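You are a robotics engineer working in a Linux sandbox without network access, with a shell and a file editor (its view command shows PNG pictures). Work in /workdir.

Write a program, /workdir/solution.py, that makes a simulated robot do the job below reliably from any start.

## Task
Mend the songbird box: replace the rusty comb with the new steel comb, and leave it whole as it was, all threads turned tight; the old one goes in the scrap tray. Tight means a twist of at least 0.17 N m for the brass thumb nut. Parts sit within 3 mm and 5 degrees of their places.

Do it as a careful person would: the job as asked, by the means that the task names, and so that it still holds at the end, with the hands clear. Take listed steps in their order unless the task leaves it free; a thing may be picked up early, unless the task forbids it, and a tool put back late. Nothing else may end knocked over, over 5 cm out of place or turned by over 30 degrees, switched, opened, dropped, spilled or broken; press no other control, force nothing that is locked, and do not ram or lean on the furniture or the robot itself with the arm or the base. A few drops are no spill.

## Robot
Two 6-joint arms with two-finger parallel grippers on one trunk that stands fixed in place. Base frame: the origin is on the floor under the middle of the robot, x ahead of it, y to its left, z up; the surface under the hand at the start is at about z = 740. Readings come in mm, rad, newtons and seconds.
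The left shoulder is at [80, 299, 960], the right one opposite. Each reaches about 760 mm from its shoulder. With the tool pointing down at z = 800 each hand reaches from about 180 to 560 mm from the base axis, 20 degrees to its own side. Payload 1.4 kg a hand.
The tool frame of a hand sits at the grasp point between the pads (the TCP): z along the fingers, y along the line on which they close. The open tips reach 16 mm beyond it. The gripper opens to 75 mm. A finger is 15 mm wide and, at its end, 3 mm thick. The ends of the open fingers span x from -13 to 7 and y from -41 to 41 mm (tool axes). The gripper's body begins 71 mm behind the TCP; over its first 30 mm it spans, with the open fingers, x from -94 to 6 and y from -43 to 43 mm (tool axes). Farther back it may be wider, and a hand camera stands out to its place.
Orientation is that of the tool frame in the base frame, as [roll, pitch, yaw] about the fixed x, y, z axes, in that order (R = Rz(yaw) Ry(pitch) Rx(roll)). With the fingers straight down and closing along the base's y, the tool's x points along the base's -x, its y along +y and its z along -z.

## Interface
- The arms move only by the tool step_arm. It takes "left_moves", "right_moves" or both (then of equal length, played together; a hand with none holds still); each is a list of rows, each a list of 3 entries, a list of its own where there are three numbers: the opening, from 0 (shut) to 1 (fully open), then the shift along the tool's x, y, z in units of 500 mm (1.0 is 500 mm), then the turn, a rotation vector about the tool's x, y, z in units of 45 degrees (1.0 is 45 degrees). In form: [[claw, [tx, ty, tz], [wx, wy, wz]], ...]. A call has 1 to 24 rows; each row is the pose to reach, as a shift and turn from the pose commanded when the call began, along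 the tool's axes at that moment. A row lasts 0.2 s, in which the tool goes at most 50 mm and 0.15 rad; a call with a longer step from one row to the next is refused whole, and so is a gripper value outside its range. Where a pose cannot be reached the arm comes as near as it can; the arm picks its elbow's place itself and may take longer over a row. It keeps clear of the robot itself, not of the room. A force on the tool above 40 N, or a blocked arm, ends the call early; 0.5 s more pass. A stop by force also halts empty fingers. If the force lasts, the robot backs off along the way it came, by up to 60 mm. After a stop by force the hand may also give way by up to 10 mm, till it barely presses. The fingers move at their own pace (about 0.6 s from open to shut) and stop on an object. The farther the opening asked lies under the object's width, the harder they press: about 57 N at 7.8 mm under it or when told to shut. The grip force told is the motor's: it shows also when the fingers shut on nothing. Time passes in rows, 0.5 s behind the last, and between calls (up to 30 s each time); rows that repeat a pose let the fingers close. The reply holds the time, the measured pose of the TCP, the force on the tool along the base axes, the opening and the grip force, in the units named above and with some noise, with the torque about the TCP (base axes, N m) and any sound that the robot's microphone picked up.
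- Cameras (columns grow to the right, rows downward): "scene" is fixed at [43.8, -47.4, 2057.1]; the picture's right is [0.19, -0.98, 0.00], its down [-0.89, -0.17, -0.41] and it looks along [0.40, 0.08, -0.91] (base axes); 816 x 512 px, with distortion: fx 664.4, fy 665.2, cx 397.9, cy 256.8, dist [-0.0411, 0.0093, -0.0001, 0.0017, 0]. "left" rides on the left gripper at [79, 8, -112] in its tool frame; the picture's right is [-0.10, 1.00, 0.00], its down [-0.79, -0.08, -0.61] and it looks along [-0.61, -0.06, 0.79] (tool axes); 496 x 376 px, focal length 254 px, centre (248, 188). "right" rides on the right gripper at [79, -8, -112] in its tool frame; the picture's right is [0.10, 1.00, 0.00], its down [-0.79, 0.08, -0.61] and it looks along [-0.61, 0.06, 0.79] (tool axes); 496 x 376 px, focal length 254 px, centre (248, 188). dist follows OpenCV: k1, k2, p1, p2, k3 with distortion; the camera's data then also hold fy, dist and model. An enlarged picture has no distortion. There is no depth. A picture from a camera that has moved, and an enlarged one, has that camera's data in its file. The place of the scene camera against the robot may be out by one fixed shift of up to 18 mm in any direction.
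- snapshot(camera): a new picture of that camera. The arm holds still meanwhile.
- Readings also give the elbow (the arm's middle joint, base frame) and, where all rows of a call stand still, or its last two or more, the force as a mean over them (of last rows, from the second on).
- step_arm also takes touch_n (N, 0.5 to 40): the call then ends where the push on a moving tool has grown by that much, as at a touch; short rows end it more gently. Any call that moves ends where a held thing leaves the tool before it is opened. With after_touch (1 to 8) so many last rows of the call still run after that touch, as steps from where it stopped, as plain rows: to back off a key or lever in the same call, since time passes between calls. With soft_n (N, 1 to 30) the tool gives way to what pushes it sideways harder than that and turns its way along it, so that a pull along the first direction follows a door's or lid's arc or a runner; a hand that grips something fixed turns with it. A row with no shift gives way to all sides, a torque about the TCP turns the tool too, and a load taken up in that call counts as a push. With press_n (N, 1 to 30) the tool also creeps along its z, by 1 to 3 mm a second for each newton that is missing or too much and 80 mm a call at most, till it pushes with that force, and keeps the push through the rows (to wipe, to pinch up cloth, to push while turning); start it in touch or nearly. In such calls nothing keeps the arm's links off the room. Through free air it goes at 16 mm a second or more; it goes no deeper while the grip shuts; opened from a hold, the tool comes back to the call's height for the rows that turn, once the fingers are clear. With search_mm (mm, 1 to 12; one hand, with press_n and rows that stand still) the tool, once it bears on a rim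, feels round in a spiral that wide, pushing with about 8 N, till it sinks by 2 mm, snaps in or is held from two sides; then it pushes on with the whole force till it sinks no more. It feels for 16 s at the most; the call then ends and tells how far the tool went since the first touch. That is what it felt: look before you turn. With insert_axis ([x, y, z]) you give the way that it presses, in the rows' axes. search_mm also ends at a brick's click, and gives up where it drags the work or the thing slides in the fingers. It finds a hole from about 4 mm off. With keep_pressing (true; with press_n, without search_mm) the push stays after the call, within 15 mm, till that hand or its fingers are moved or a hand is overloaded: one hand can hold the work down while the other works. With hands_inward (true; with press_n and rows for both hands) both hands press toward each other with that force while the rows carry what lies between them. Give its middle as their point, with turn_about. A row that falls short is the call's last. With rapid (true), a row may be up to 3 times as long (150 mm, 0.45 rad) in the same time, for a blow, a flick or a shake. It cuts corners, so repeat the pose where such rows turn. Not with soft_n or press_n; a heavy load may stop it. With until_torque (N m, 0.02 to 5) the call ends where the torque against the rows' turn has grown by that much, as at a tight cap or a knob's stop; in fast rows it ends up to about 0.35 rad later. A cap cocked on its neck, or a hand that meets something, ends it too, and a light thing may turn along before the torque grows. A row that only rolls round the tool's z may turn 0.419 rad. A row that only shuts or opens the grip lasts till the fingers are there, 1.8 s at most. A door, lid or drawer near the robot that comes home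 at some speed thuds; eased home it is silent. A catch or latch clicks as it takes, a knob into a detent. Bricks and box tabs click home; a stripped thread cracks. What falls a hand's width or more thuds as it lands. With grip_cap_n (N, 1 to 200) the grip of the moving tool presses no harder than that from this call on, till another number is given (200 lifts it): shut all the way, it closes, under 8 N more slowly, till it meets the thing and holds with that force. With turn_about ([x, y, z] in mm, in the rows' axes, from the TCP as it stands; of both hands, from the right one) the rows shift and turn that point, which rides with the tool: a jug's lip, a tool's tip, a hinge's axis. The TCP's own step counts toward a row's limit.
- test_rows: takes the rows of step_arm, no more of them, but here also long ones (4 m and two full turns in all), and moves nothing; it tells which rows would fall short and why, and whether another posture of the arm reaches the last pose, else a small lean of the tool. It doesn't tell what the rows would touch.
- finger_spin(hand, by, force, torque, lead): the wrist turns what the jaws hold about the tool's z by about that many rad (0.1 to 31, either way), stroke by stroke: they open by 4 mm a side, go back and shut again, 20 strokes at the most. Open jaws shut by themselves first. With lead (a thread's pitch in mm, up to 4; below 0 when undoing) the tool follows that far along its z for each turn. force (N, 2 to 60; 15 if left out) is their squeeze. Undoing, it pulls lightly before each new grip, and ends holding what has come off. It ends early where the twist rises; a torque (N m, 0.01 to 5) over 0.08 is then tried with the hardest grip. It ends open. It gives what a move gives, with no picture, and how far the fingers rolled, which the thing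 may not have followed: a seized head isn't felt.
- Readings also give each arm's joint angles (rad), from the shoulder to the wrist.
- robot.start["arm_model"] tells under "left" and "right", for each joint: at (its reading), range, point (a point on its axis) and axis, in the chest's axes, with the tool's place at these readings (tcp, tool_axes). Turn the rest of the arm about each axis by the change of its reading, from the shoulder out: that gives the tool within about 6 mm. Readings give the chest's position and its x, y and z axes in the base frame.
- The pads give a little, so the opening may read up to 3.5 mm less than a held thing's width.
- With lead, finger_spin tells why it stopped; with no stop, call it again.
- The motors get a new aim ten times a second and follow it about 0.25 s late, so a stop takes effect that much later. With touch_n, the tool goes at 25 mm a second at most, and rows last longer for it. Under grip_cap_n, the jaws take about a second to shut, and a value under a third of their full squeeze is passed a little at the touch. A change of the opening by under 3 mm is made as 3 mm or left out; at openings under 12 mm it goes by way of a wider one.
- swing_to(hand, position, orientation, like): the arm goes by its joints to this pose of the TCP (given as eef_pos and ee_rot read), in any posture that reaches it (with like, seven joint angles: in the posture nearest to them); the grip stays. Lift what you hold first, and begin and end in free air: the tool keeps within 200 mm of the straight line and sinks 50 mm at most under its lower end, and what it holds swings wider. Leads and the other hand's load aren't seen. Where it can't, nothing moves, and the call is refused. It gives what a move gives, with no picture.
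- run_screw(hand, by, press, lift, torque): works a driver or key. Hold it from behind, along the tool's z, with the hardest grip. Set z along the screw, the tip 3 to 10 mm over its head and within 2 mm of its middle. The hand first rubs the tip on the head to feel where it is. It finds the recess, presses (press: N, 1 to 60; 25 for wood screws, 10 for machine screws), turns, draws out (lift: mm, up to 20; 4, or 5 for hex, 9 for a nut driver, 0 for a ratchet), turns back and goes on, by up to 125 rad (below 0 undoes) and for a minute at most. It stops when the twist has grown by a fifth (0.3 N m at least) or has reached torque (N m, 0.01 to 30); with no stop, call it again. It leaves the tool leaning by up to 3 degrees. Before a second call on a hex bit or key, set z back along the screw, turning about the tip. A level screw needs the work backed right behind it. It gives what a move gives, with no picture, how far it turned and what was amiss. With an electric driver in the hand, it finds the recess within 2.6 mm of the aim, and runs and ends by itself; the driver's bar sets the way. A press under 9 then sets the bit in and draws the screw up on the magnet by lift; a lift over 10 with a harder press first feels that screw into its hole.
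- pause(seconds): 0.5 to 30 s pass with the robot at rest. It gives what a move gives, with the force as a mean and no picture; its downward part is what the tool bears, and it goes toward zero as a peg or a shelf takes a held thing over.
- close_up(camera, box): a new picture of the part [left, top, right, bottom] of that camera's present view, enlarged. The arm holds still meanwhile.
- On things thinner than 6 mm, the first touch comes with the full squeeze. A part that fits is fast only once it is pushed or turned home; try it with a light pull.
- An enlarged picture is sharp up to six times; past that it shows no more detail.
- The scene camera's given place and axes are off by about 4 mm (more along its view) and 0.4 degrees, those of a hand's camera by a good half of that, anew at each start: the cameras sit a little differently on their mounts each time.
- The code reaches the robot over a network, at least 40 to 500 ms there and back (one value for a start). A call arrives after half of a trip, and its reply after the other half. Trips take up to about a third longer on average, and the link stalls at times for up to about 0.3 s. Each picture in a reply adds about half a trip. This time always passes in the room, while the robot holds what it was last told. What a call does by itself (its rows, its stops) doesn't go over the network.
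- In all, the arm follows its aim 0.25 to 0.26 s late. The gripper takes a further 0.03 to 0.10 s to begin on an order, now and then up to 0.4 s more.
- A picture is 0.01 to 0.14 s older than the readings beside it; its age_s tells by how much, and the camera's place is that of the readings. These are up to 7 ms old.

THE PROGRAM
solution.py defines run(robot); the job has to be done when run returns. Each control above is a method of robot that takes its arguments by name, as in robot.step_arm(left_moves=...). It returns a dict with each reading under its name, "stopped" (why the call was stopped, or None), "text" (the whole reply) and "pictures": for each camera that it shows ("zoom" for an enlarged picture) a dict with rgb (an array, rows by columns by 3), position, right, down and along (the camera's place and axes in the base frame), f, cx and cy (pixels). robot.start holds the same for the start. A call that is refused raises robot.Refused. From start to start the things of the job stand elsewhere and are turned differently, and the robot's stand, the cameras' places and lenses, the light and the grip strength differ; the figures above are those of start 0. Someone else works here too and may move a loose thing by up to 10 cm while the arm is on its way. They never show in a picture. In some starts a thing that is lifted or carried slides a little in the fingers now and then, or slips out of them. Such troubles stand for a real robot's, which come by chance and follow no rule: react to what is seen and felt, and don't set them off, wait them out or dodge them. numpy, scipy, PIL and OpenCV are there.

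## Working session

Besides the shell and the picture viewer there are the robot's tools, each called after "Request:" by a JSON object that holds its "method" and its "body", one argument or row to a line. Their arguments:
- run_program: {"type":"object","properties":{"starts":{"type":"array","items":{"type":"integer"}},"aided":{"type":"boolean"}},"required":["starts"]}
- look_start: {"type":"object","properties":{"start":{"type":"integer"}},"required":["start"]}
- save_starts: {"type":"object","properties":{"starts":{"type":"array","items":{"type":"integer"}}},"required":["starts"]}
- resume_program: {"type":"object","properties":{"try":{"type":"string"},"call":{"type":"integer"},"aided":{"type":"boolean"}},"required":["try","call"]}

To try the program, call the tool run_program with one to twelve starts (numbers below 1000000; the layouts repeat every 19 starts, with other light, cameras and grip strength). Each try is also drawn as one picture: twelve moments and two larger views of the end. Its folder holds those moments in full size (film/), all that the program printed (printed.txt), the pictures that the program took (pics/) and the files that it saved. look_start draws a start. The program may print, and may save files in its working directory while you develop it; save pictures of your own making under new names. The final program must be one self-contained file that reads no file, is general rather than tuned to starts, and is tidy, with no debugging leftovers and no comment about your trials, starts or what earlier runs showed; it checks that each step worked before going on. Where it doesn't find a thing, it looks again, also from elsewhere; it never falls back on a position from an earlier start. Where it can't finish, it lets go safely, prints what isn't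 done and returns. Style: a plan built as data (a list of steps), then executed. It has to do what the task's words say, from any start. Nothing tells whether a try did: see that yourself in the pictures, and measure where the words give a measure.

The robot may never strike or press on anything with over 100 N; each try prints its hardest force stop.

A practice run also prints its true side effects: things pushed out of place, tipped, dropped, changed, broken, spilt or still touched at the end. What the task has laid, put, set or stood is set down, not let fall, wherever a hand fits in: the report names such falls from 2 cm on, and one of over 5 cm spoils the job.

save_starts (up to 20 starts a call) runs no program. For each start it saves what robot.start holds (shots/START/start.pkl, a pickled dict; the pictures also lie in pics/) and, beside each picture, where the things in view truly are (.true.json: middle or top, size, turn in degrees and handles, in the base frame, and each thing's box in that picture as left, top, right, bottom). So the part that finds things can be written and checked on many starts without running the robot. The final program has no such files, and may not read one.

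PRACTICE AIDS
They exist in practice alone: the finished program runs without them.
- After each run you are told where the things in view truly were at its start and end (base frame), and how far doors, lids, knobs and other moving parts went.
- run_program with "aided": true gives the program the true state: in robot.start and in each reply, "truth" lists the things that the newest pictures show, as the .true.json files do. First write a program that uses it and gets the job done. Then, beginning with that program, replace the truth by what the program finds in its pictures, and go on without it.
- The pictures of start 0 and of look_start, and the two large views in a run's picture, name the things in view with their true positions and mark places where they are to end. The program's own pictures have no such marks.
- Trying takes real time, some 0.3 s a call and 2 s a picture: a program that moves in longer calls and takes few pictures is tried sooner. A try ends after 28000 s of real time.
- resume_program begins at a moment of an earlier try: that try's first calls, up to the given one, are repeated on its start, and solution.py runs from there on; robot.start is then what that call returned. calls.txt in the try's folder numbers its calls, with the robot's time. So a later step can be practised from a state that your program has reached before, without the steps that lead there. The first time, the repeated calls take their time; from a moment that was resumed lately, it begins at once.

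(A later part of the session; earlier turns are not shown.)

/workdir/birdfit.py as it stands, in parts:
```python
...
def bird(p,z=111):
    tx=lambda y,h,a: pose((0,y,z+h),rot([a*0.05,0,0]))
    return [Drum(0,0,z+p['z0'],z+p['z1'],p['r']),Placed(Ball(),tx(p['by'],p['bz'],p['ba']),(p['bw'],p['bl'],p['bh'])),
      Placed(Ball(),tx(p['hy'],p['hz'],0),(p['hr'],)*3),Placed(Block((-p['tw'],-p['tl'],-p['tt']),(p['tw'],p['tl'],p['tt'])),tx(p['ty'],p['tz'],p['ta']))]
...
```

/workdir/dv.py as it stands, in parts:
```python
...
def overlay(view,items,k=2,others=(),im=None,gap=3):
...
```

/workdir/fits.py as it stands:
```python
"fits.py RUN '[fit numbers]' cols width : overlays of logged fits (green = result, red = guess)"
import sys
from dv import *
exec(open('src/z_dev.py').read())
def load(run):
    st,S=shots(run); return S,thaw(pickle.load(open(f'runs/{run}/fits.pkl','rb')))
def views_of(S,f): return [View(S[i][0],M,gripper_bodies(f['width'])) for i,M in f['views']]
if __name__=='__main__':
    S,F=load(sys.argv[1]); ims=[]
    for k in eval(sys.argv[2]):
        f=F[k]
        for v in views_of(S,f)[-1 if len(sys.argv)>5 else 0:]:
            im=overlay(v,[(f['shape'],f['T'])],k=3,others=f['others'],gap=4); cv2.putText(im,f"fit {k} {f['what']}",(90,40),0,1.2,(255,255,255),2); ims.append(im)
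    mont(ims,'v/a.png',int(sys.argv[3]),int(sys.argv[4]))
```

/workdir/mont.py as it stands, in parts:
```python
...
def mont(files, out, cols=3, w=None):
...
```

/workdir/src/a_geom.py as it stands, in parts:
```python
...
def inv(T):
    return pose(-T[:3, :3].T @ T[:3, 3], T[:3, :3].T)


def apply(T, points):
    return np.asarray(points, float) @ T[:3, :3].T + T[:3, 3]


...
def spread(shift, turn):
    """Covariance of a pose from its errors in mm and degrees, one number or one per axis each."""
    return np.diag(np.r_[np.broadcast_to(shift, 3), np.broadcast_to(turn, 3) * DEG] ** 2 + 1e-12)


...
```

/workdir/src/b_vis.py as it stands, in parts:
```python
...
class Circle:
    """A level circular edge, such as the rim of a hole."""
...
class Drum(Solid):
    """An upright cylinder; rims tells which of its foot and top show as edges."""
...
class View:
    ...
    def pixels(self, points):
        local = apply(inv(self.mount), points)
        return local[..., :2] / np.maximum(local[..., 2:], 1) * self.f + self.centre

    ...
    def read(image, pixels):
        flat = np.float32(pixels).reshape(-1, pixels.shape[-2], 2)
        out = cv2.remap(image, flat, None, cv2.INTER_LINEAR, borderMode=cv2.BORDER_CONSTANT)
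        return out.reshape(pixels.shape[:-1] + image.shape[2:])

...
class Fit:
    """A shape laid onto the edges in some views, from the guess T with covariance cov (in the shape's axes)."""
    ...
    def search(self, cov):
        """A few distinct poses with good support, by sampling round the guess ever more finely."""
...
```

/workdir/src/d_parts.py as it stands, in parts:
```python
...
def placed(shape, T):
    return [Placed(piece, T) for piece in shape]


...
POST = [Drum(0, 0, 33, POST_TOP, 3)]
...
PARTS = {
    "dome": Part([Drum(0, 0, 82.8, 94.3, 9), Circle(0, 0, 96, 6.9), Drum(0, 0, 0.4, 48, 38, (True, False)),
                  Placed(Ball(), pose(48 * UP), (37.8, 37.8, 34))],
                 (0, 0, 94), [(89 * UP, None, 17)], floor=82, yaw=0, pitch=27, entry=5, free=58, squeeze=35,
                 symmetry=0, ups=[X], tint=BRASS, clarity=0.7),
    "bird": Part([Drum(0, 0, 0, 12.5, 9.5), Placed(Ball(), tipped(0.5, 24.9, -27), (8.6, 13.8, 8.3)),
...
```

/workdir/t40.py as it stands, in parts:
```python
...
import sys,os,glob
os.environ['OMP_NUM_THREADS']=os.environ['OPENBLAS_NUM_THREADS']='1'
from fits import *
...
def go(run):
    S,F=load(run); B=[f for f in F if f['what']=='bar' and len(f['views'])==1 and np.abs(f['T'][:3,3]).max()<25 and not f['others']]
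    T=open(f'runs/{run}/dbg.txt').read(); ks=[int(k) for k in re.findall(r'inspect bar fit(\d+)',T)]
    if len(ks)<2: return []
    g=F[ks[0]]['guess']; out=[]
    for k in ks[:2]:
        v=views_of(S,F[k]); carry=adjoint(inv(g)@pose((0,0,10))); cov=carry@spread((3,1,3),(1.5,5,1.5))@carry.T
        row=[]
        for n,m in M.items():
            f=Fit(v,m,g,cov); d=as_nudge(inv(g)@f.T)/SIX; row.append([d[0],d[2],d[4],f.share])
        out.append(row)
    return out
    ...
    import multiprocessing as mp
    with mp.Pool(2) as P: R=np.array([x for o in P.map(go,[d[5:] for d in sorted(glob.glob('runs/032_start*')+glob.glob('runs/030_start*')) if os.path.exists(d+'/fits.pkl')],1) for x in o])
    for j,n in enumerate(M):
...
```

View /workdir/v/a.png

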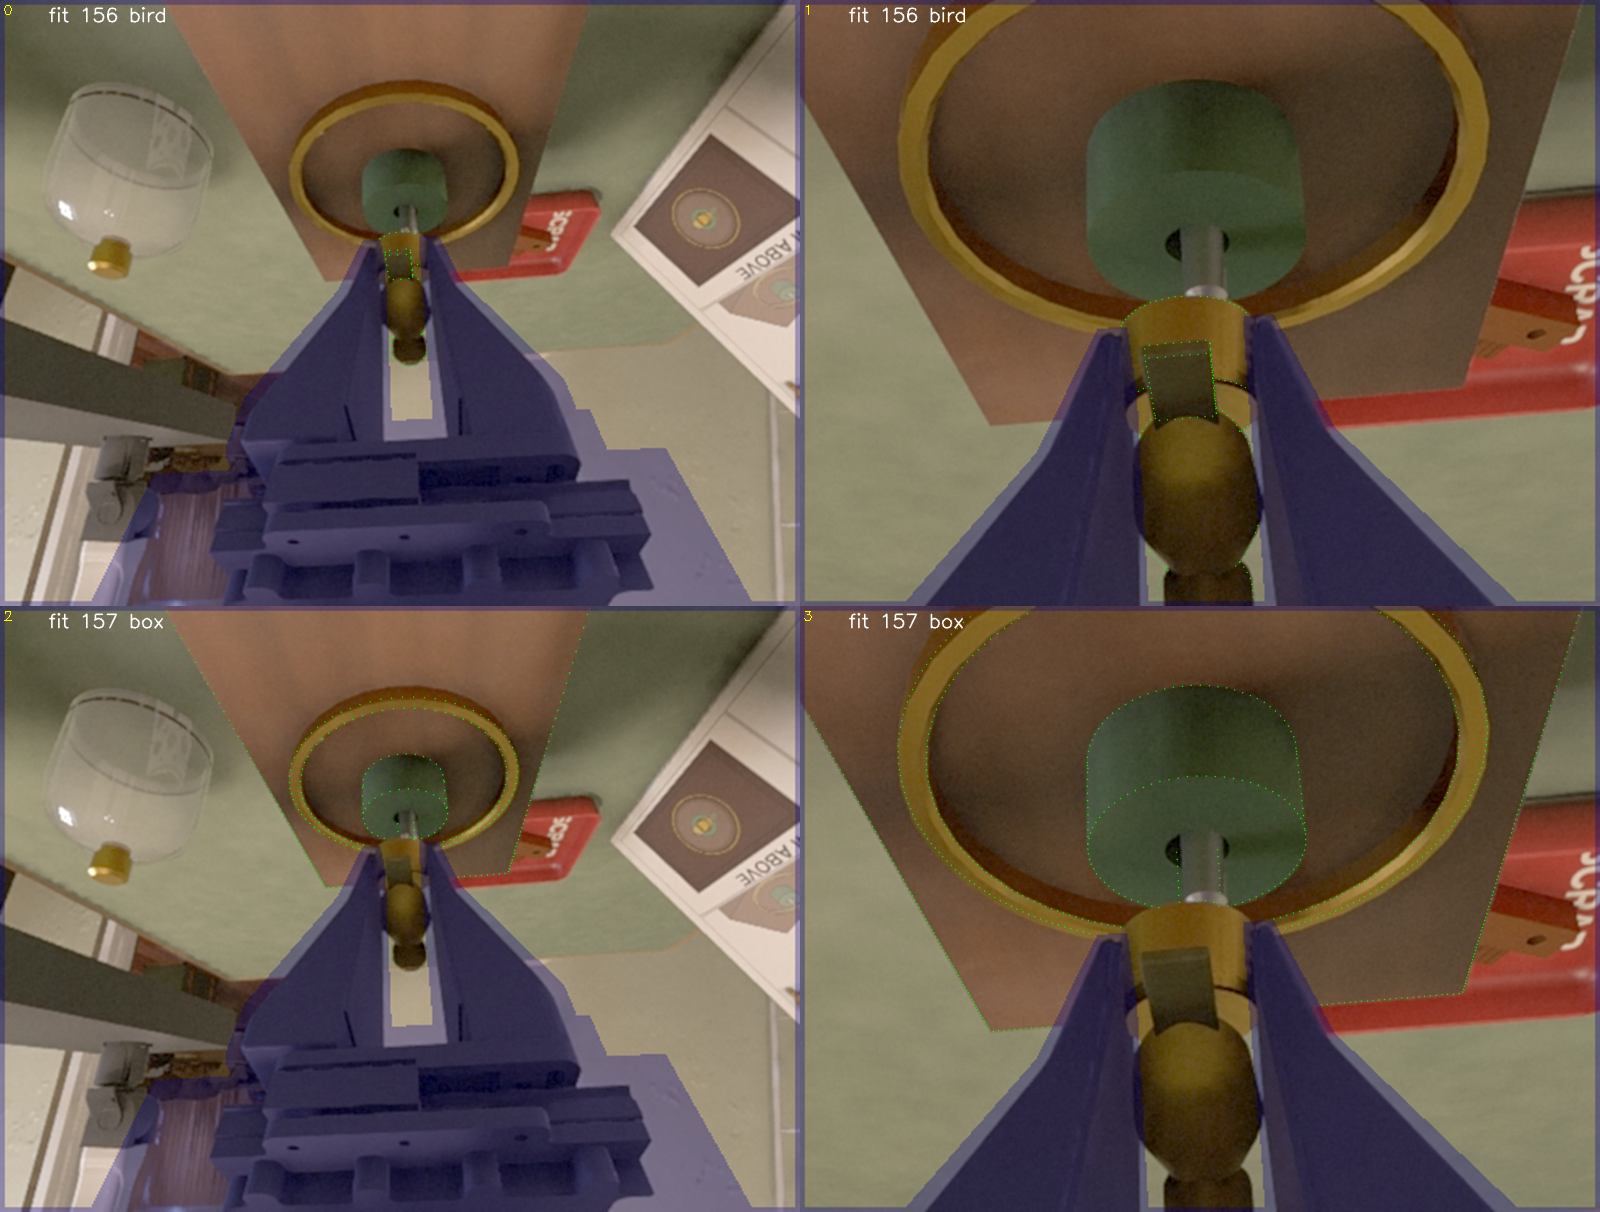

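```bash
cd /workdir && cat > t42.py <<'E'
"post beside the cover-centred box estimate"
import sys,os,glob
os.environ['OMP_NUM_THREADS']=os.environ['OPENBLAS_NUM_THREADS']='1'
from fits import *
cv2.setNumThreads(1)
M={'now':POST,'ch':[Drum(0,0,33,120,3,(False,True)),Circle(0,0,121,2.1)],'ch2':[Drum(0,0,33,119.6,3,(False,True)),Circle(0,0,121,1.8)]}
def go(run):
    T=open(f'runs/{run}/dbg.txt').read()
    if '== step 17 ' not in T or '== step 16r' in T: return []
    T=T[T.index('== step 16 '):T.index('== step 17 ')]; S,F=load(run); ks=[int(k) for k in re.findall(r'sight box fit(\d+)',T)]
    f=F[ks[0]]; v=views_of(S,f); row=[]; cover=placed(PARTS['cover'].shape,PARTS['cover'].seat); ims=[]
    for n,m in M.items():
        g=Fit(v,m,f['T'],spread((1,1,0.1),0.02),[(cover,f['T']),*f['others']]); row.append([*(inv(f['T'])@g.T)[:2,3],g.share]); ims.append(g.T)
    gauge=[float(x) for x in re.search(r'gauge bird.*\[(.*)\]',T)[1].split()[:2]]
    pecks=re.findall(r'peck \S+ \S+ (\[.*\])',T)
    c=v[-1].pixels(apply(f['T'],(0,0,115))); im=overlay(v[-1],[(M['ch'],ims[1])],k=4,others=[(cover,f['T']),*f['others']],gap=3); x,y=np.int32(c*4)
    return [(run,np.array(row),gauge,pecks,im[max(0,y-200):y+200,max(0,x-200):x+200])]
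if __name__=='__main__':
    import multiprocessing as mp
    with mp.Pool(2) as P: R=[x for o in P.map(go,[d[5:] for d in sorted(glob.glob('runs/032_start*')+glob.glob('runs/030_start*')) if os.path.exists(d+'/fits.pkl')],1) for x in o]
    for r in R: print(r[0],*r[1],'gauge',r[2],len(r[3]),r[3][-1])
    mont([r[4] for r in R[:8]],'v/a.png',4,350)
E
time python t42.py
```

```text
030_start0 [0.63 0.97 0.75] [ 0.59 -0.22  0.64] [ 0.53 -0.6   0.66] gauge [0.65, 0.29] 6 [-0.08  1.27]
030_start4 [0.62 0.49 0.52] [ 0.6  -0.5   0.44] [ 0.64 -0.75  0.43] gauge [0.8, -0.04] 6 [0.59 1.15]
030_start5 [0.56 1.38 0.66] [0.53 0.51 0.65] [0.48 0.21 0.7 ] gauge [0.69, 0.2] 1 [0.24 0.11]
030_start7 [1.2  0.49 0.48] [ 1.27 -0.39  0.43] [ 1.28 -0.65  0.44] gauge [1.56, 0.4] 6 [0.41 1.48]
032_start138 [1.28 1.59 0.69] [1.25 0.4  0.61] [ 1.23 -0.04  0.66] gauge [1.4, 0.21] 1 [-0.05 -0.33]
032_start139 [0.72 0.6  0.58] [ 0.67 -1.14  0.48] [ 0.66 -1.03  0.42] gauge [0.8, -0.51] 1 [-0.86 -0.19]
032_start140 [0.87 0.86 0.61] [ 0.82 -0.6   0.48] [ 0.81 -0.83  0.53] gauge [0.95, 0.15] 1 [-0.4   0.23]
032_start141 [1.29 0.81 0.68] [ 1.2  -0.4   0.59] [ 1.17 -0.84  0.64] gauge [1.47, -0.65] 1 [ 0.05 -0.02]
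032_start142 [0.67 0.88 0.64] [ 0.63 -0.35  0.57] [ 0.59 -0.74  0.61] gauge [0.76, -0.03] 1 [ 0.37 -0.13]
032_start143 [1.5  0.19 0.51] [ 1.45 -0.82  0.48] [ 1.48 -1.    0.48] gauge [1.71, -0.1] 1 [-0.75 -1.01]
032_start145 [1.25 1.67 0.68] [1.22 0.4  0.59] [ 1.19 -0.01  0.66] gauge [1.38, 0.53] 1 [ 0.75 -0.48]
032_start146 [-0.55  0.73  0.65] [-0.58 -0.18  0.54] [-0.61 -0.45  0.57] gauge [-0.57, -0.08] 1 [-0.09 -0.18]
032_start147 [0.89 1.03 0.53] [0.87 0.27 0.48] [ 0.84 -0.07  0.52] gauge [0.98, 0.42] 6 [-1.39  2.48]
032_start148 [0.38 0.79 0.4 ] [0.39 0.66 0.48] [0.38 0.33 0.55] gauge [0.38, 0.79] 6 [-0.02  0.81]
032_start149 [1.39 0.58 0.5 ] [ 1.46 -0.59  0.36] [ 1.46 -1.02  0.36] gauge [1.55, -0.51] 1 [-0.56  0.48]
real	0m2.400s
user	0m3.814s
sys	0m0.203s
```

View /workdir/v/a.png

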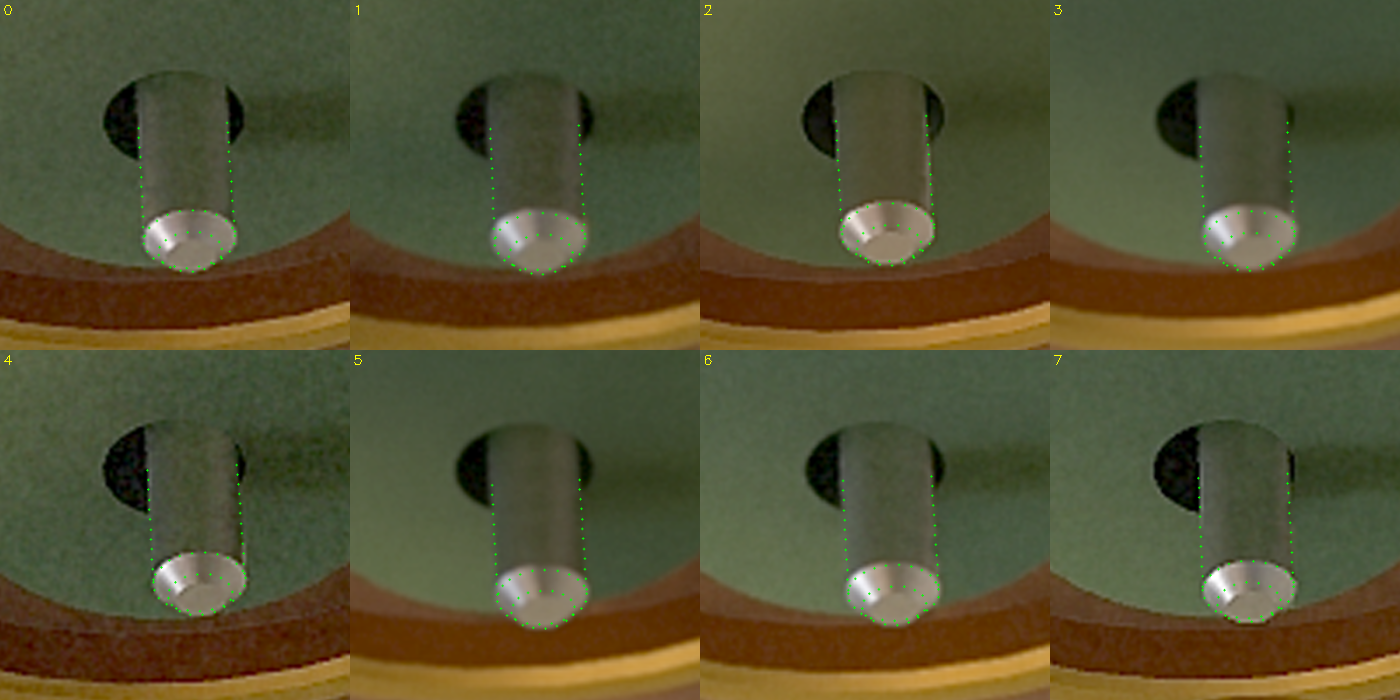

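```bash
cd /workdir && python - <<'E'
import glob,re,numpy as np
np.set_printoptions(precision=1,suppress=True,linewidth=200)
for f in sorted(glob.glob('runs/03[02]_start*/dbg.txt')):
    T=open(f).read()
    if '== step 17 ' not in T: continue
    T=T[T.index('== step 16 '):T.index('== step 17 ')]; p=None; out=[]; base=None
    for l in T.split('\n'):
        m=re.match(r'#.* p=\[(.*?)\] F=\[(.*?)\]',l)
        if m:
            p=np.array(eval(m[1])); F=np.array(eval(m[2]))
            if 'snap' in l: out.append(f'snap {p[:2]-base}')
        m=re.match(r'\s+peck \S+ \S+ \[(.*)\]',l)
        if m: e=np.array([float(x) for x in m[1].split()]); base=p[:2]-e; out.append(f'\n     {e}')
        m=re.match(r'\s+height (\S+)',l)
        if m: out.append(f'h{m[1]} {p[:2]-base} F{F}')
    print(f[5:17],*out)
E
```

```text
030_start0/d 
     [0.3 0.4] h8.2 [1.  0.2] F[-0.1  0.   2.4] h8.1 [1.  0.4] F[0.8 0.4 3.5] 
     [-0.   0.2] h7.7 [ 0.2 -0.1] F[2.6 0.2 3. ] h7.5 [ 0.3 -0. ] F[3.9 0.2 4.4] 
     [-0.2 -0.5] h8.4 [ 0.5 -0.3] F[3.6 0.4 2.8] h8.3 [ 0.5 -0.3] F[3.1 0.  3.2] 
     [ 1.3 -0.6] h8.8 [ 0.9 -0.5] F[5.6 0.  3.8] h8.8 [ 0.8 -0.8] F[-0.9  0.4  2.6] 
     [-0.2 -1.3] h9.8 [ 0.  -1.6] F[4.5 0.3 3.3] h9.8 [ 0.  -1.8] F[3.4 0.2 3.3] 
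     [-0.1  1.3] h1.7 [0.2 0.7] F[3.4 0.2 1.3] snap [-0.5 -0.4]
030_start1/d 
     [-0.2  0.5] h1.0 [ 0.2 -0.3] F[ 3.4 -0.6  1.3] snap [-0.  -1.2]
030_start4/d 
     [0.2 0. ] h8.5 [ 0.5 -0.1] F[ 1.3 -0.   3.3] h8.5 [0.5 0. ] F[-0.   0.7  3.4] 
     [-0.2  1.1] h8.3 [1.1 0.4] F[1.8 0.6 4.4] h8.2 [1.1 0.5] F[1.2 0.4 4.5] 
     [-1.7 -0. ] h8.5 [-0.  -0.9] F[2.2 0.4 2.8] h8.4 [ 0.1 -0.7] F[2.  0.3 4.1] 
     [0.8 0.5] h9.3 [ 1.7 -0.8] F[2.6 0.5 4.4] 
     [-0.1 -1.4] h9.8 [ 0.3 -1.5] F[1.9 0.3 4.7] h9.8 [ 0.2 -1.5] F[1.6 0.  3.7] 
     [0.6 1.1] h3.2 [0.1 0.2] F[1.1 0.3 0.3] snap [-0.2 -0.4]
030_start5/d 
     [0.2 0.1] h4.7 [1.  0.4] F[-0.1  0.3  1. ] snap [ 0.2 -1. ]
030_start7/d 
     [ 0.  -0.7] h8.0 [ 1.3 -0.4] F[1.8 0.1 1.9] h7.9 [ 1.4 -0.5] F[3.9 0.1 4.2] 
     [-0.3 -0.3] h8.0 [1.  0.2] F[ 2.3 -0.   2.8] h7.6 [ 0.8 -0.2] F[1.2 0.7 3.1] 
     [-1.9  0.7] h10.2 [-1.5 -0.4] F[ 3.6 -0.   4. ] 
     [ 0.9 -0.4] h9.1 [ 2.5 -0.5] F[ 2.2 -0.3  4.3] h9.1 [ 2.5 -0.7] F[ 3.6 -0.5  3.6] 
     [ 0.  -0.8] h8.4 [ 1.2 -1.2] F[0.4 0.4 3.4] h8.6 [ 1.3 -1.1] F[-2.9  0.7  2.3] 
     [0.4 1.5] h2.8 [0.9 0.6] F[ 1.9 -0.2  0.6] snap [ 1.  -0.6]
032_start138 
     [-0.1 -0.3] h3.2 [ 0.9 -0.6] F[-0.  -0.4  0.8] snap [ 0.6 -1.5]
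032_start139 
     [-0.9 -0.2] h1.3 [0.4 0.7] F[ 1.8 -0.5  1.8] snap [ 0.1 -0.1]
032_start140 
     [-0.4  0.2] h1.3 [ 0.5 -0.4] F[0.8 0.  0.8] snap [ 0.8 -1.3]
032_start141 
     [ 0.1 -0. ] h1.0 [ 1.  -0.2] F[ 4.2 -0.4  2.6] snap [ 0.7 -1. ]
032_start142 
     [ 0.4 -0.1] h2.1 [0.7 0.5] F[ 1.3 -0.   0.7] snap [ 0.5 -0.8]
032_start143 
     [-0.8 -1. ] h3.2 [ 0.8 -0. ] F[-0.5 -0.   1. ] snap [ 0.8 -0.8]
032_start145 
     [ 0.8 -0.5] h3.2 [ 0.9 -0.9] F[1.4 0.3 1.1] snap [ 0.9 -1. ]
032_start146 
     [-0.1 -0.2] h1.9 [-0.6 -0.1] F[0.6 0.1 0.5] snap [-0.4 -0.6]
032_start147 
     [-0.5  0.3] h9.5 [ 0.5 -0.4] F[2.6 0.3 2.8] h9.5 [ 0.5 -0.4] F[2.  0.4 3.3] 
     [-0.8  0.6] h9.8 [0.6 0.1] F[ 1.6 -0.1  3.3] h9.7 [ 0.6 -0. ] F[3.1 0.1 2.9] 
     [-1.3 -0. ] h9.1 [-0.2  0.3] F[0.9 0.7 3.1] h9.1 [-0.2  0.3] F[2.8 0.5 4. ] 
     [ 2.2 -0.6] h11.0 [ 3.2 -1.2] F[4.5 0.4 3.9] h11.0 [ 3.1 -1.2] F[2.4 0.1 3.4] 
     [-0.2 -1.5] h10.4 [ 0.4 -1.2] F[2.5 0.6 3.6] h10.4 [ 0.4 -1.2] F[1.5 0.1 3.1] 
     [-1.4  2.5] h2.9 [0.4 0.5] F[ 3.  -0.2  0.4] snap [0.  0.7]
032_start148 
     [-1.4 -0.4] h9.0 [0.9 0.3] F[ 5.5 -0.1  5.5] h9.0 [0.9 0.3] F[6.1 0.2 5.2] 
     [ 0.3 -0.4] h9.2 [1.7 0.7] F[6.  0.3 5.6] h9.2 [1.7 0.7] F[5.6 0.2 4.3] 
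     [-1.2 -0.7] h9.9 [0.9 0.2] F[ 3.2 -0.   3.9] h9.9 [0.9 0.2] F[1.5 0.2 3.6] 
     [1.2 0. ] h8.7 [0.7 0.4] F[0.4 0.  3.5] h8.9 [0.7 0.1] F[1.6 0.1 4.1] 
     [-0.5 -1.4] h9.2 [ 0.7 -0.7] F[-1.7  0.4  1.5] h9.1 [ 0.7 -0.7] F[-0.2  0.6  2.4] 
     [-0.   0.8] h3.6 [0.1 1.1] F[-1.5 -0.4  0.7] snap [-0.1 -0.2]
032_start149 
     [-0.6  0.5] h5.5 [1.5 1. ] F[-0.7 -0.2  1. ] snap [ 1.3 -0.1]
```

```bash
cd /workdir && awk '/== step 8r252/,/== step 9 /' runs/032_start147/dbg.txt | grep -v "guess\|grain" | cut -c1-170 | head -120
```

```text
== step 8r252 at call 252 real 823s cpu 47s: recover
#253 2r  t=468 p=[516.8, 162.3, 904.5] F=[0.6, 0.2, 0.3] Tz=0.0 w=0.0 
#254 3r  t=469 p=[516.8, 162.3, 904.7] F=[-0.8, 0.4, -0.5] Tz=0.03 w=28.0 
#255 9r  t=472 p=[512.4, 164.6, 957.4] F=[-0.8, 0.3, -1.2] Tz=0.01 w=28.0 
#256 23r  t=477 p=[489.0, 291.2, 943.7] F=[1.5, -1.0, 0.1] Tz=0.0 w=0.0 
#265 16r  t=509 p=[459.0, 243.2, 884.8] F=[2.9, -0.6, 0.9] Tz=-0.04 w=0.0 
#267 9r  t=514 p=[436.7, 134.3, 945.9] F=[-0.4, 0.4, -0.4] Tz=0.01 w=0.0 
#275 9r  t=545 p=[469.4, 167.5, 898.7] F=[-0.1, 0.0, 1.0] Tz=0.0 w=0.0 
  sight far nut fit49 pic[113] share=0.47 n=289 d=[ 3.06  0.38 -4.96  0.14 -0.54  0.01]
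!! TROUBLE take the far nut off the far nut lies where the fingers can't take it
== step 8r276 at call 276 real 968s cpu 114s: recover
#277 2r  t=556 p=[468.3, 166.6, 898.5] F=[0.4, -1.3, 0.2] Tz=-0.01 w=0.0 
#278 3r  t=557 p=[468.3, 166.8, 898.5] F=[-1.3, 0.3, -0.6] Tz=0.0 w=28.0 
#279 9r  t=560 p=[468.6, 165.7, 956.8] F=[-1.4, 0.6, -1.3] Tz=-0.04 w=28.0 
#280 17r  t=564 p=[489.3, 291.9, 948.4] F=[-5.4, -1.3, -1.4] Tz=0.03 w=0.0 
#289 16r  t=596 p=[457.8, 247.8, 891.2] F=[0.3, 0.7, -1.1] Tz=-0.03 w=0.0 
#291 9r  t=601 p=[436.7, 136.9, 947.5] F=[-3.6, 1.9, -1.6] Tz=-0.01 w=0.0 
#299 9r  t=629 p=[474.1, 171.4, 891.7] F=[-0.1, -0.4, 0.9] Tz=0.02 w=0.0 
  sight far nut fit50 pic[130] share=0.56 n=301 d=[ 0.17  1.07 -1.03  0.31 -0.1  -0.02]
!! TROUBLE take the far nut off the far nut lies where the fingers can't take it
== step 8r300 at call 300 real 1122s cpu 178s: recover
#301 2r  t=641 p=[473.9, 171.2, 892.1] F=[-2.0, 1.6, -0.9] Tz=0.0 w=0.0 
#302 3r  t=642 p=[474.0, 171.4, 892.1] F=[-2.5, 0.5, -0.4] Tz=0.04 w=28.0 
#303 9r  t=645 p=[473.8, 171.2, 950.2] F=[-0.4, -0.8, -1.1] Tz=0.0 w=28.0 
#304 17r  t=649 p=[489.7, 292.8, 948.1] F=[-1.3, 0.1, -1.4] Tz=0.04 w=0.0 
#313 17r  t=682 p=[474.0, 171.9, 889.9] F=[2.2, 0.1, 1.0] Tz=-0.03 w=0.0 
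#315 9r  t=688 p=[435.1, 136.8, 942.0] F=[1.5, -0.1, -0.7] Tz=-0.03 w=0.0 
#323 9r  t=716 p=[474.1, 171.4, 887.6] F=[2.3, -1.0, 1.0] Tz=0.03 w=0.0 
  sight far nut fit51 pic[147] share=0.48 n=305 d=[ 0.47  0.77 -2.14  0.82 -0.31 -0.01]
!! TROUBLE take the far nut off the far nut lies where the fingers can't take it
== step 8r324 at call 324 real 1275s cpu 243s: recover
#325 2r  t=727 p=[473.7, 170.7, 887.6] F=[5.0, -1.2, -0.1] Tz=-0.06 w=0.0 
#326 3r  t=728 p=[473.8, 171.0, 887.4] F=[-0.5, -0.3, -0.2] Tz=-0.01 w=28.0 
#327 9r  t=731 p=[474.6, 170.3, 944.3] F=[0.5, -0.3, 0.4] Tz=-0.01 w=28.0 
#328 17r  t=735 p=[489.5, 292.2, 948.2] F=[0.2, -0.3, 0.1] Tz=0.03 w=0.0 
#337 17r  t=766 p=[475.2, 172.3, 890.1] F=[-1.0, 1.3, 0.3] Tz=-0.05 w=0.0 
  sight far nut fit52 pic[157] share=0.57 n=301 d=[ 3.25 -0.2  -4.89  0.33 -0.13  0.01]
#340 18r  t=781 p=[528.7, 172.8, 843.3] F=[8.1, -2.7, 0.3] Tz=0.02 w=36.0 
  sight far nut fit53 pic[158] share=0.44 n=369 d=[-0.09  3.89 -1.38 -0.42  0.09  0.03]
#342 5r  t=783 p=[527.5, 173.8, 811.6] F=[-0.6, -0.1, -0.1] Tz=-0.04 w=36.0 
  sight far nut fit54 pic[159] share=0.50 n=397 d=[-1.11  0.35  0.89 -0.12  0.1   0.07]
#344 5r  t=785 p=[527.9, 174.4, 794.1] F=[0.7, -0.8, 0.7] Tz=0.0 w=36.0 
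  sight far nut fit55 pic[161] share=0.53 n=414 d=[-0.18  0.03  0.11 -0.02  0.09  0.01]
#347 2r  t=786 p=[527.7, 175.5, 793.3] F=[-9.0, 2.4, 0.7] Tz=0.01 w=36.0 
#348 2r  t=788 p=[528.1, 176.5, 793.7] F=[-4.8, 1.4, 0.3] Tz=0.0 w=36.0 
#349 3r  t=789 p=[530.3, 177.1, 793.5] F=[3.1, -1.2, 0.4] Tz=0.0 w=22.7 
#350 6r  t=791 p=[529.5, 176.9, 802.5] F=[-1.7, 0.5, -1.4] Tz=-0.01 w=22.7 
#351 3r  t=792 p=[529.9, 177.1, 813.8] F=[-0.6, -0.7, -1.7] Tz=0.03 w=22.7 
  inspect far nut fit56 pic[162] share=0.40 n=428 d=[-0.05  0.27  0.36 -0.12  0.22  0.  ]
  tray_spot -> (621,14,744,-28|0) hand -28 0.0s
  tray_spot -> (621,14,744,-28|0) hand -28 0.0s
  parking -> (267,485,759,173|132) hand -19 1.0s
#353 24r  t=799 p=[290.3, 478.0, 908.8] F=[3.3, 5.4, -0.7] Tz=-0.01 w=22.7 
#354 7r  t=801 p=[264.4, 482.2, 793.9] F=[0.5, 0.0, 0.0] Tz=-0.03 w=22.7 
  inspect far nut fit57 pic[163] share=0.64 n=426 d=[-0.02 -0.3   0.44  0.21  0.27 -0.  ]
#356 3r  t=803 p=[265.0, 482.8, 777.6] F=[-0.1, 0.2, 0.4] Tz=-0.01 w=22.7 
#357 6r  t=805 p=[264.6, 483.0, 771.0] F=[-0.6, -0.9, 5.2] Tz=-0.06 w=22.7 
  lower [] -> 2.2590857778561713
#358 3r  t=806 p=[264.9, 482.9, 771.3] F=[0.1, 0.1, 0.5] Tz=0.01 w=22.7 
#359 3r  t=808 p=[264.2, 481.0, 773.2] F=[-0.4, 0.3, 1.9] Tz=-0.02 w=33.8 
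#360 5r  t=809 p=[264.6, 479.5, 795.0] F=[1.0, 0.6, -0.9] Tz=-0.02 w=33.8 
#361 16r  t=813 p=[225.9, 457.0, 989.5] F=[0.5, 1.2, 0.3] Tz=0.0 w=0.0 
#364 12r  t=820 p=[253.3, 465.4, 831.0] F=[-0.6, 0.1, 0.6] Tz=0.0 w=0.0 
  sight far nut fit58 pic[166] share=0.61 n=300 d=[ 1.21 -0.12 -1.4  -0.03 -0.1  -0.  ]
#366 15r  t=826 p=[274.9, 459.4, 798.5] F=[0.1, -1.6, 1.1] Tz=0.03 w=36.0 
  sight far nut fit59 pic[167] share=0.67 n=427 d=[2.91 0.66 1.39 0.15 0.56 0.04]
#368 5r  t=828 p=[271.3, 461.5, 762.9] F=[-1.4, -0.7, 1.7] Tz=0.05 w=36.0 
  sight far nut fit60 pic[168] share=0.72 n=511 d=[ 0.91 -0.46 -0.12 -0.01  0.21 -0.02]
#370 4r  t=830 p=[269.8, 460.0, 749.2] F=[-1.4, -1.4, 5.6] Tz=0.04 w=36.0 
  sight far nut fit61 pic[169] share=0.72 n=492 d=[-0.38 -0.66  0.05 -0.04 -0.03  0.01]
#372 3r  t=831 p=[269.7, 460.1, 749.3] F=[-1.0, 0.0, 2.0] Tz=-0.01 w=23.4 
#373 6r  t=833 p=[268.4, 458.4, 758.9] F=[-0.6, 1.1, -2.6] Tz=-0.03 w=23.4 
#374 3r  t=834 p=[267.8, 457.7, 772.4] F=[-0.3, 0.3, -1.3] Tz=0.01 w=23.4 
  inspect far nut fit62 pic[170] share=0.79 n=382 d=[-0.07  0.22 -0.15  0.12  0.07  0.  ]
  tray_spot -> (621,14,744,-28|0) hand -28 0.0s
  tray_spot -> (621,14,744,-28|0) hand -28 0.0s
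  parking -> (270,427,753,165|94) hand 90 3.4s
#376 20r  t=843 p=[270.9, 423.2, 791.8] F=[-0.1, -0.5, 0.4] Tz=-0.06 w=23.4 
  inspect far nut fit63 pic[171] share=0.75 n=387 d=[ 0.06 -0.21 -0.05 -0.07 -0.08  0.  ]
#378 3r  t=845 p=[270.6, 423.7, 775.1] F=[-1.0, -1.0, 0.1] Tz=-0.01 w=23.4 
#379 6r  t=847 p=[271.5, 421.8, 770.4] F=[-0.9, -1.0, 4.6] Tz=-0.03 w=23.4 
  lower [] -> 2.003000429021995
#380 3r  t=848 p=[272.1, 421.6, 770.6] F=[-0.8, 0.4, -0.5] Tz=0.0 w=23.4 
#381 3r  t=850 p=[272.0, 421.6, 769.3] F=[0.4, 0.8, -0.0] Tz=0.04 w=34.4 
#382 5r  t=851 p=[272.6, 419.9, 796.3] F=[0.3, 0.2, -1.3] Tz=-0.01 w=34.4 
#383 18r  t=856 p=[224.3, 405.8, 990.4] F=[1.2, 1.1, 1.2] Tz=-0.01 w=0.0 
#386 13r  t=862 p=[247.8, 415.5, 832.3] F=[0.4, 0.5, 0.4] Tz=-0.02 w=0.0 
  sight far nut fit64 pic[174] share=0.82 n=260 d=[ 3.16  2.46  0.29 -5.51 -0.23 -0.01]
#388 19r  t=869 p=[261.3, 409.1, 812.3] F=[-3.9, 2.4, 1.0] Tz=-0.01 w=36.0 
  sight far nut fit65 pic[175] share=0.71 n=297 d=[-3.38 -2.45  1.82  0.04  0.35  0.04]
#390 5r  t=871 p=[263.9, 407.5, 778.0] F=[-1.2, 0.3, 0.9] Tz=-0.03 w=36.0 
  sight far nut fit66 pic[176] share=0.58 n=343 d=[-0.58 -0.1   0.36  0.05 -0.12 -0.03]
#392 6r  t=873 p=[263.8, 407.6, 753.1] F=[1.3, 0.4, 1.0] Tz=-0.01 w=36.0 
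  sight far nut fit67 pic[177] share=0.49 n=293 d=[-0.2   0.32  0.04  0.03 -0.01  0.01]
#394 2r  t=875 p=[262.5, 408.2, 752.7] F=[1.5, -0.5, -0.4] Tz=0.03 w=36.0 
#395 3r  t=876 p=[262.5, 408.1, 752.7] F=[-0.2, -0.0, -0.1] Tz=-0.01 w=23.8 
#396 6r  t=878 p=[262.4, 407.5, 763.1] F=[0.0, 0.4, -2.7] Tz=0.01 w=23.8 
#397 3r  t=879 p=[262.5, 407.8, 776.6] F=[-0.4, -0.5, -1.3] Tz=0.04 w=23.8 
  inspect far nut fit68 pic[178] share=0.63 n=212 d=[ 0.32 -0.   -0.86  0.05 -0.1  -0.  ]
  tray_spot -> (621,14,744,-28|0) hand -28 0.0s
  tray_spot -> (621,14,744,-28|0) hand -28 0.0s
  parking -> (394,29,741,-129|8) hand -129 1.0s
#399 24r  t=886 p=[352.3, 279.8, 898.7] F=[-2.9, 3.0, 0.0] Tz=0.02 w=23.8 
#400 24r  t=892 p=[388.5, 45.0, 874.9] F=[-1.3, 1.6, 0.6] Tz=0.0 w=23.8 
#401 5r  t=893 p=[387.2, 32.5, 780.9] F=[-1.3, 2.4, 0.5] Tz=0.01 w=23.8 
  inspect far nut fit69 pic[179] share=0.63 n=213 d=[ 0.13  0.08  1.07 -0.02  0.13  0.  ]
#403 3r  t=895 p=[386.4, 32.3, 759.9] F=[-2.6, 5.0, 1.8] Tz=-0.03 w=23.8 
#404 6r  t=897 p=[386.9, 32.9, 755.2] F=[-1.7, 2.7, 4.2] Tz=-0.02 w=23.8 
  lower [] -> 3.2128059477759052
#405 3r  t=898 p=[387.3, 32.0, 756.0] F=[-0.4, 1.5, 0.3] Tz=-0.01 w=23.8 
#406 3r  t=899 p=[387.5, 31.5, 755.9] F=[0.3, -0.2, 0.5] Tz=-0.01 w=34.7 
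#407 5r  t=901 p=[387.5, 31.8, 779.3] F=[0.0, 0.0, -1.5] Tz=0.0 w=34.7 
  sight far nut fit70 pic[180] share=0.24 n=160 d=[ 0.68  0.64  0.57  0.02  0.03 -0.02]
!! TROUBLE take the far nut off the far nut is not where it was
== step 8r408 at call 408 real 1558s cpu 301s: recover
#409 2r  t=902 p=[387.9, 31.5, 780.1] F=[-0.2, 1.4, -0.3] Tz=-0.02 w=34.7 
#410 3r  t=904 p=[388.0, 31.0, 780.8] F=[-1.0, 1.5, 0.5] Tz=0.0 w=45.8 
#411 9r  t=906 p=[388.2, 31.8, 836.8] F=[0.0, -0.5, -0.6] Tz=-0.02 w=45.8 
#412 24r  t=912 p=[335.3, 94.0, 965.1] F=[3.9, -2.2, 1.5] Tz=-0.07 w=0.0 
#413 3r  t=913 p=[331.8, 95.3, 969.9] F=[0.3, 0.1, 0.8] Tz=-0.01 w=0.0 
```

```bash
cd /workdir && awk '/== step 17 /,/== step 18 /' runs/032_start138/dbg.txt | grep -v "guess\|grain" | cut -c1-150 | sed -n '18,75p'; awk '/== step 10r300/,/== step 11 /' runs/032_start140/dbg.txt | grep -v "guess\|grain" | cut -c1-150 | head -50
```

```text
#909 10r  t=1300 p=[482.0, 186.6, 942.7] F=[0.5, 0.7, -0.9] Tz=0.04 w=17.1 
  inspect dome fit133 pic[482, 484] share=0.57 n=557 d=[-0.1  -0.05  0.2   0.04 -0.06  0.01]
  sight box fit134 pic[482, 484] share=0.73 n=388 d=[0.14 0.87 0.22 0.04 0.06 0.03]
#914 2r  t=1304 p=[482.5, 188.5, 939.4] F=[-0.5, 0.1, -0.6] Tz=0.04 w=17.1 
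#915 2r  t=1305 p=[483.4, 189.5, 938.4] F=[-2.5, 0.8, -1.0] Tz=-0.01 w=17.1 
#916 2r  t=1306 p=[483.2, 189.6, 939.2] F=[-1.4, 0.2, -0.9] Tz=0.04 w=17.1 
#917 2r  t=1307 p=[484.6, 188.7, 941.5] F=[-1.4, 0.8, -1.6] Tz=-0.03 w=17.1 
#918 2r  t=1309 p=[484.5, 188.8, 941.3] F=[0.7, -0.4, 0.2] Tz=0.02 w=17.1 
    peck 0 0 [0.68 0.04]
#919 9r  t=1311 p=[482.9, 188.3, 932.3] F=[0.9, -0.0, 2.6] Tz=-0.02 w=17.1 
    height -0.1
#920 3r  t=1312 p=[483.9, 188.3, 932.1] F=[0.7, -0.1, 3.4] Tz=0.01 w=17.1 
  lower [] -> -0.3294053748351189
#921 3r  t=1314 p=[483.4, 187.9, 932.3] F=[-2.2, 1.1, -1.1] Tz=0.0 w=17.1 
#922 3r  t=1316 p=[483.4, 187.8, 932.3] F=[-1.5, 0.5, -0.3] Tz=0.02 w=28.2 
#923 5r  t=1317 p=[482.8, 187.1, 956.4] F=[0.4, 0.8, -1.1] Tz=0.01 w=28.2 
  sight box fit135 pic[486, 488] share=0.84 n=348 d=[-0.84 -1.57 -0.07 -0.14  0.14 -0.01]
    gauge dome share 0.63 n 592 [-2.55 -0.35 -0.31  0.04  0.79 -0.  ]
#928 9r  t=1322 p=[433.1, 229.5, 990.8] F=[0.8, -0.6, 0.3] Tz=0.0 w=28.2 
  sight box fit136 pic[489, 491] share=0.70 n=545 d=[ 0.78  0.63 -0.11 -0.01 -0.08  0.15]
    gauge dome share 0.58 n 595 [-2.44  1.01  1.75 -0.02 -0.17 -0.  ]
#932 13r  t=1327 p=[417.0, 171.8, 991.6] F=[-0.7, 0.9, -0.6] Tz=0.02 w=28.2 
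  sight box fit137 pic[493, 495] share=0.76 n=497 d=[-0.21 -0.9  -0.15 -0.11  0.11  0.06]
    gauge dome share 0.60 n 591 [-2.94 -0.93  1.78 -0.1  -0.13 -0.  ]
!! TROUBLE put the dome on the dome does not sit in its place
== step 17r936 at call 936 real 2420s cpu 79s: recover
#937 2r  t=1330 p=[416.8, 171.1, 991.2] F=[-0.7, 0.3, -0.7] Tz=-0.01 w=28.2 
#938 3r  t=1331 p=[417.0, 171.2, 991.1] F=[-0.7, 0.6, -0.4] Tz=0.01 w=39.0 
#939 9r  t=1334 p=[416.8, 170.8, 1050.1] F=[-1.3, 1.1, -0.7] Tz=-0.01 w=39.0 
#940 7r  t=1336 p=[474.3, 185.0, 986.0] F=[-2.0, 0.1, 0.2] Tz=0.01 w=30.2 
  sight box fit138 pic[497, 499] share=0.65 n=569 d=[-0.8   1.2   0.25 -0.19  0.17  0.07]
#945 5r  t=1340 p=[473.9, 187.4, 955.0] F=[0.6, -0.4, 1.0] Tz=0.02 w=30.2 
  sight box fit139 pic[501, 503] share=0.64 n=625 d=[ 0.06 -0.44 -0.12 -0.13 -0.05 -0.04]
#950 5r  t=1343 p=[473.5, 187.4, 939.2] F=[-0.3, -0.3, 0.5] Tz=0.02 w=30.2 
  sight box fit140 pic[505, 506] share=0.61 n=640 d=[ 0.3  -0.34 -0.11 -0.08 -0.1  -0.03]
#954 2r  t=1346 p=[472.8, 187.9, 936.4] F=[0.7, -0.2, 0.5] Tz=0.02 w=30.2 
#955 3r  t=1348 p=[472.7, 187.9, 934.5] F=[-0.4, -0.3, 0.5] Tz=0.01 w=17.1 
#956 6r  t=1350 p=[470.6, 188.2, 941.5] F=[-0.8, 0.4, -2.0] Tz=-0.01 w=17.1 
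#957 9r  t=1352 p=[470.8, 188.0, 1003.6] F=[-1.3, 0.7, -1.2] Tz=0.01 w=17.1 
  inspect dome fit141 pic[508] share=0.71 n=181 d=[ 0.76  0.49 -0.41  0.18 -0.22  0.  ]
#960 4r  t=1355 p=[473.0, 188.1, 1004.9] F=[-0.1, 0.4, 0.1] Tz=-0.01 w=17.1 
  inspect dome fit142 pic[510, 512] share=0.74 n=526 d=[ 0.23  0.07 -0.3   0.13  0.   -0.  ]
  sight box fit143 pic[510, 512] share=0.82 n=298 d=[-0.34  0.85  0.39  0.08  0.02  0.08]
#965 9r  t=1360 p=[473.1, 188.3, 943.0] F=[1.1, -0.2, 1.2] Tz=0.01 w=17.1 
  inspect dome fit144 pic[514, 516] share=0.72 n=544 d=[-0.01 -0.03 -0.1   0.09  0.06 -0.  ]
  sight box fit145 pic[514, 516] share=0.69 n=468 d=[ 0.24  0.43 -0.03  0.09  0.05  0.06]
#970 2r  t=1363 p=[473.8, 188.6, 942.4] F=[-0.3, -0.8, -0.7] Tz=0.04 w=17.1 
#971 2r  t=1364 p=[475.3, 189.2, 940.9] F=[0.9, 0.1, -1.2] Tz=0.01 w=17.1 
#972 2r  t=1366 p=[475.4, 189.8, 940.3] F=[0.9, -0.9, 0.4] Tz=0.04 w=17.1 
#973 2r  t=1367 p=[475.2, 189.6, 940.4] F=[0.8, -0.2, -0.4] Tz=0.01 w=17.1 
#974 2r  t=1368 p=[474.6, 189.6, 940.3] F=[-1.2, 0.3, -0.7] Tz=-0.01 w=17.1 
    peck 0 0 [-1.2   0.46]
#975 9r  t=1370 p=[474.0, 188.6, 934.3] F=[-0.2, -0.1, 3.3] Tz=-0.04 w=17.1 
    height 0.5
#976 3r  t=1372 p=[474.2, 189.1, 934.0] F=[0.8, -0.6, 5.7] Tz=-0.01 w=17.1 
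  lower [] -> 0.20031572701145706
#977 2r  t=1373 p=[474.4, 189.6, 933.9] F=[-3.9, 1.6, 3.6] Tz=0.07 w=17.1 
#978 2r  t=1374 p=[474.5, 189.4, 933.9] F=[-3.5, 1.3, 3.5] Tz=0.01 w=17.1 
== step 10r300 at call 300 real 973s cpu 48s: recover
#301 2r  t=529 p=[512.6, -20.5, 923.2] F=[0.1, -0.3, 0.5] Tz=-0.02 w=0.0 
#302 3r  t=531 p=[512.8, -20.4, 922.9] F=[1.6, -1.3, 0.8] Tz=0.01 w=28.0 
#303 9r  t=533 p=[511.5, -20.4, 984.5] F=[-6.4, 5.2, -4.1] Tz=0.0 w=28.0 
#304 17r  t=537 p=[444.7, 56.9, 949.5] F=[2.0, -1.0, 0.2] Tz=0.02 w=0.0 
#312 14r  t=566 p=[475.0, -46.4, 873.0] F=[-2.1, 2.5, -0.5] Tz=0.0 w=0.0 
#314 16r  t=573 p=[432.3, 83.8, 949.4] F=[3.5, -2.3, 1.0] Tz=0.02 w=0.0 
#322 15r  t=602 p=[474.2, -41.7, 873.3] F=[-4.9, 4.6, -1.2] Tz=0.03 w=0.0 
#324 15r  t=609 p=[326.2, 67.8, 967.0] F=[4.5, -3.6, 1.4] Tz=-0.01 w=0.0 
#330 10r  t=634 p=[355.4, 44.7, 851.6] F=[0.4, -0.1, 1.7] Tz=-0.02 w=0.0 
  sight rusty comb fit61 pic[131] share=0.76 n=322 d=[ 2.15 -2.08 -2.21 -1.05 -0.55  2.77]
#332 16r  t=642 p=[395.0, 42.7, 808.0] F=[-0.5, -0.8, 1.3] Tz=0.0 w=30.1 
  sight rusty comb fit62 pic[132] share=0.59 n=528 d=[-0.92  2.   -0.41  0.53  0.06 -0.13]
#334 5r  t=644 p=[393.5, 44.0, 774.9] F=[-1.2, 0.3, 0.1] Tz=-0.01 w=30.1 
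  sight rusty comb fit63 pic[134] share=0.63 n=352 d=[-0.11 -0.65  0.21 -0.01  0.03 -0.01]
#337 4r  t=646 p=[395.0, 39.7, 766.8] F=[-1.7, 1.1, 3.1] Tz=0.01 w=30.1 
  sight rusty comb fit64 pic[136] share=0.11 n=541 d=[ 0.24  0.29  0.11  0.03 -0.   -0.01]
!! TROUBLE put the rusty comb in the scrap tray the rusty comb is not where it was
== step 10r339 at call 339 real 1186s cpu 130s: recover
#340 3r  t=648 p=[395.4, 39.2, 769.1] F=[-1.3, 0.0, 0.4] Tz=0.0 w=30.1 
#341 3r  t=649 p=[395.5, 38.9, 769.0] F=[0.6, -0.2, 0.5] Tz=0.0 w=40.9 
#342 9r  t=651 p=[394.9, 40.0, 824.3] F=[-0.1, -0.7, -0.8] Tz=-0.01 w=40.9 
#343 16r  t=655 p=[336.3, 106.0, 974.0] F=[2.8, -2.6, 1.2] Tz=0.02 w=0.0 
#351 11r  t=686 p=[243.4, -54.0, 858.4] F=[-0.5, 0.4, 1.1] Tz=-0.02 w=0.0 
#353 9r  t=691 p=[324.3, 69.4, 963.4] F=[0.5, -0.3, 0.0] Tz=0.06 w=0.0 
#360 9r  t=718 p=[354.4, 47.7, 851.6] F=[-1.0, 0.8, 1.0] Tz=-0.04 w=0.0 
  sight rusty comb fit65 pic[151] share=0.71 n=338 d=[-2.31  0.2   1.07  0.06  0.06 -2.51]
#362 15r  t=726 p=[396.9, 31.1, 806.2] F=[-0.6, -0.6, 0.9] Tz=0.01 w=53.2 
  sight rusty comb fit66 pic[152] share=0.63 n=553 d=[-0.14 -0.19 -0.66  0.06 -0.08 -0.19]
#364 5r  t=728 p=[397.2, 32.6, 775.7] F=[0.2, -1.1, 0.1] Tz=0.02 w=53.2 
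  sight rusty comb fit67 pic[154] share=0.67 n=489 d=[-0.06 -0.38 -0.34 -0.   -0.07  0.02]
#367 4r  t=730 p=[397.8, 30.9, 765.4] F=[1.7, -0.4, 0.6] Tz=-0.04 w=53.2 
  sight rusty comb fit68 pic[156] share=0.62 n=486 d=[ 0.47 -0.83 -0.08 -0.02 -0.06  0.02]
#370 2r  t=731 p=[396.1, 32.4, 763.1] F=[-2.0, 2.7, 1.1] Tz=-0.01 w=53.2 
#371 3r  t=733 p=[396.6, 32.6, 763.1] F=[-0.9, 0.4, 0.6] Tz=-0.02 w=40.2 
#372 6r  t=735 p=[393.0, 34.7, 766.6] F=[0.2, -0.5, -3.1] Tz=-0.02 w=40.2 
#373 4r  t=736 p=[394.4, 33.8, 774.8] F=[-0.2, -0.0, -2.8] Tz=-0.03 w=40.2 
#374 2r  t=737 p=[394.3, 34.3, 780.0] F=[-0.2, -0.1, -2.0] Tz=0.02 w=40.2 
  inspect rusty comb fit69 pic[158] share=0.61 n=565 d=[-0.65 -0.04  1.04  0.89 -0.72  0.02]
  parking -> (272,463,771,-125|131) hand -24 2.2s
#377 24r  t=746 p=[317.1, 424.9, 879.5] F=[-2.9, -3.5, -0.9] Tz=0.06 w=40.2 
#378 8r  t=748 p=[265.2, 469.2, 804.5] F=[0.1, 0.5, -1.0] Tz=0.02 w=40.2 
  inspect rusty comb fit70 pic[159] share=0.57 n=488 d=[ 0.02 -0.16  0.06 -0.22  0.17  0.1 ]
#380 3r  t=750 p=[265.7, 468.6, 786.7] F=[-1.6, -0.9, 0.3] Tz=0.0 w=40.2 
#381 6r  t=752 p=[267.0, 467.1, 782.8] F=[-1.1, -1.1, 5.2] Tz=-0.03 w=40.2 
  lower [] -> 0.8590400545028842
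#382 3r  t=753 p=[266.9, 467.5, 783.1] F=[0.3, 0.4, 1.1] Tz=0.0 w=40.2 
#383 3r  t=754 p=[267.1, 467.6, 782.3] F=[0.3, 1.1, 0.0] Tz=0.01 w=51.4 
#384 7r  t=756 p=[266.8, 467.2, 825.5] F=[-0.4, -1.3, -0.6] Tz=0.02 w=51.4 
#385 15r  t=760 p=[236.1, 445.8, 994.4] F=[1.0, 2.1, 1.5] Tz=0.01 w=0.0 
```

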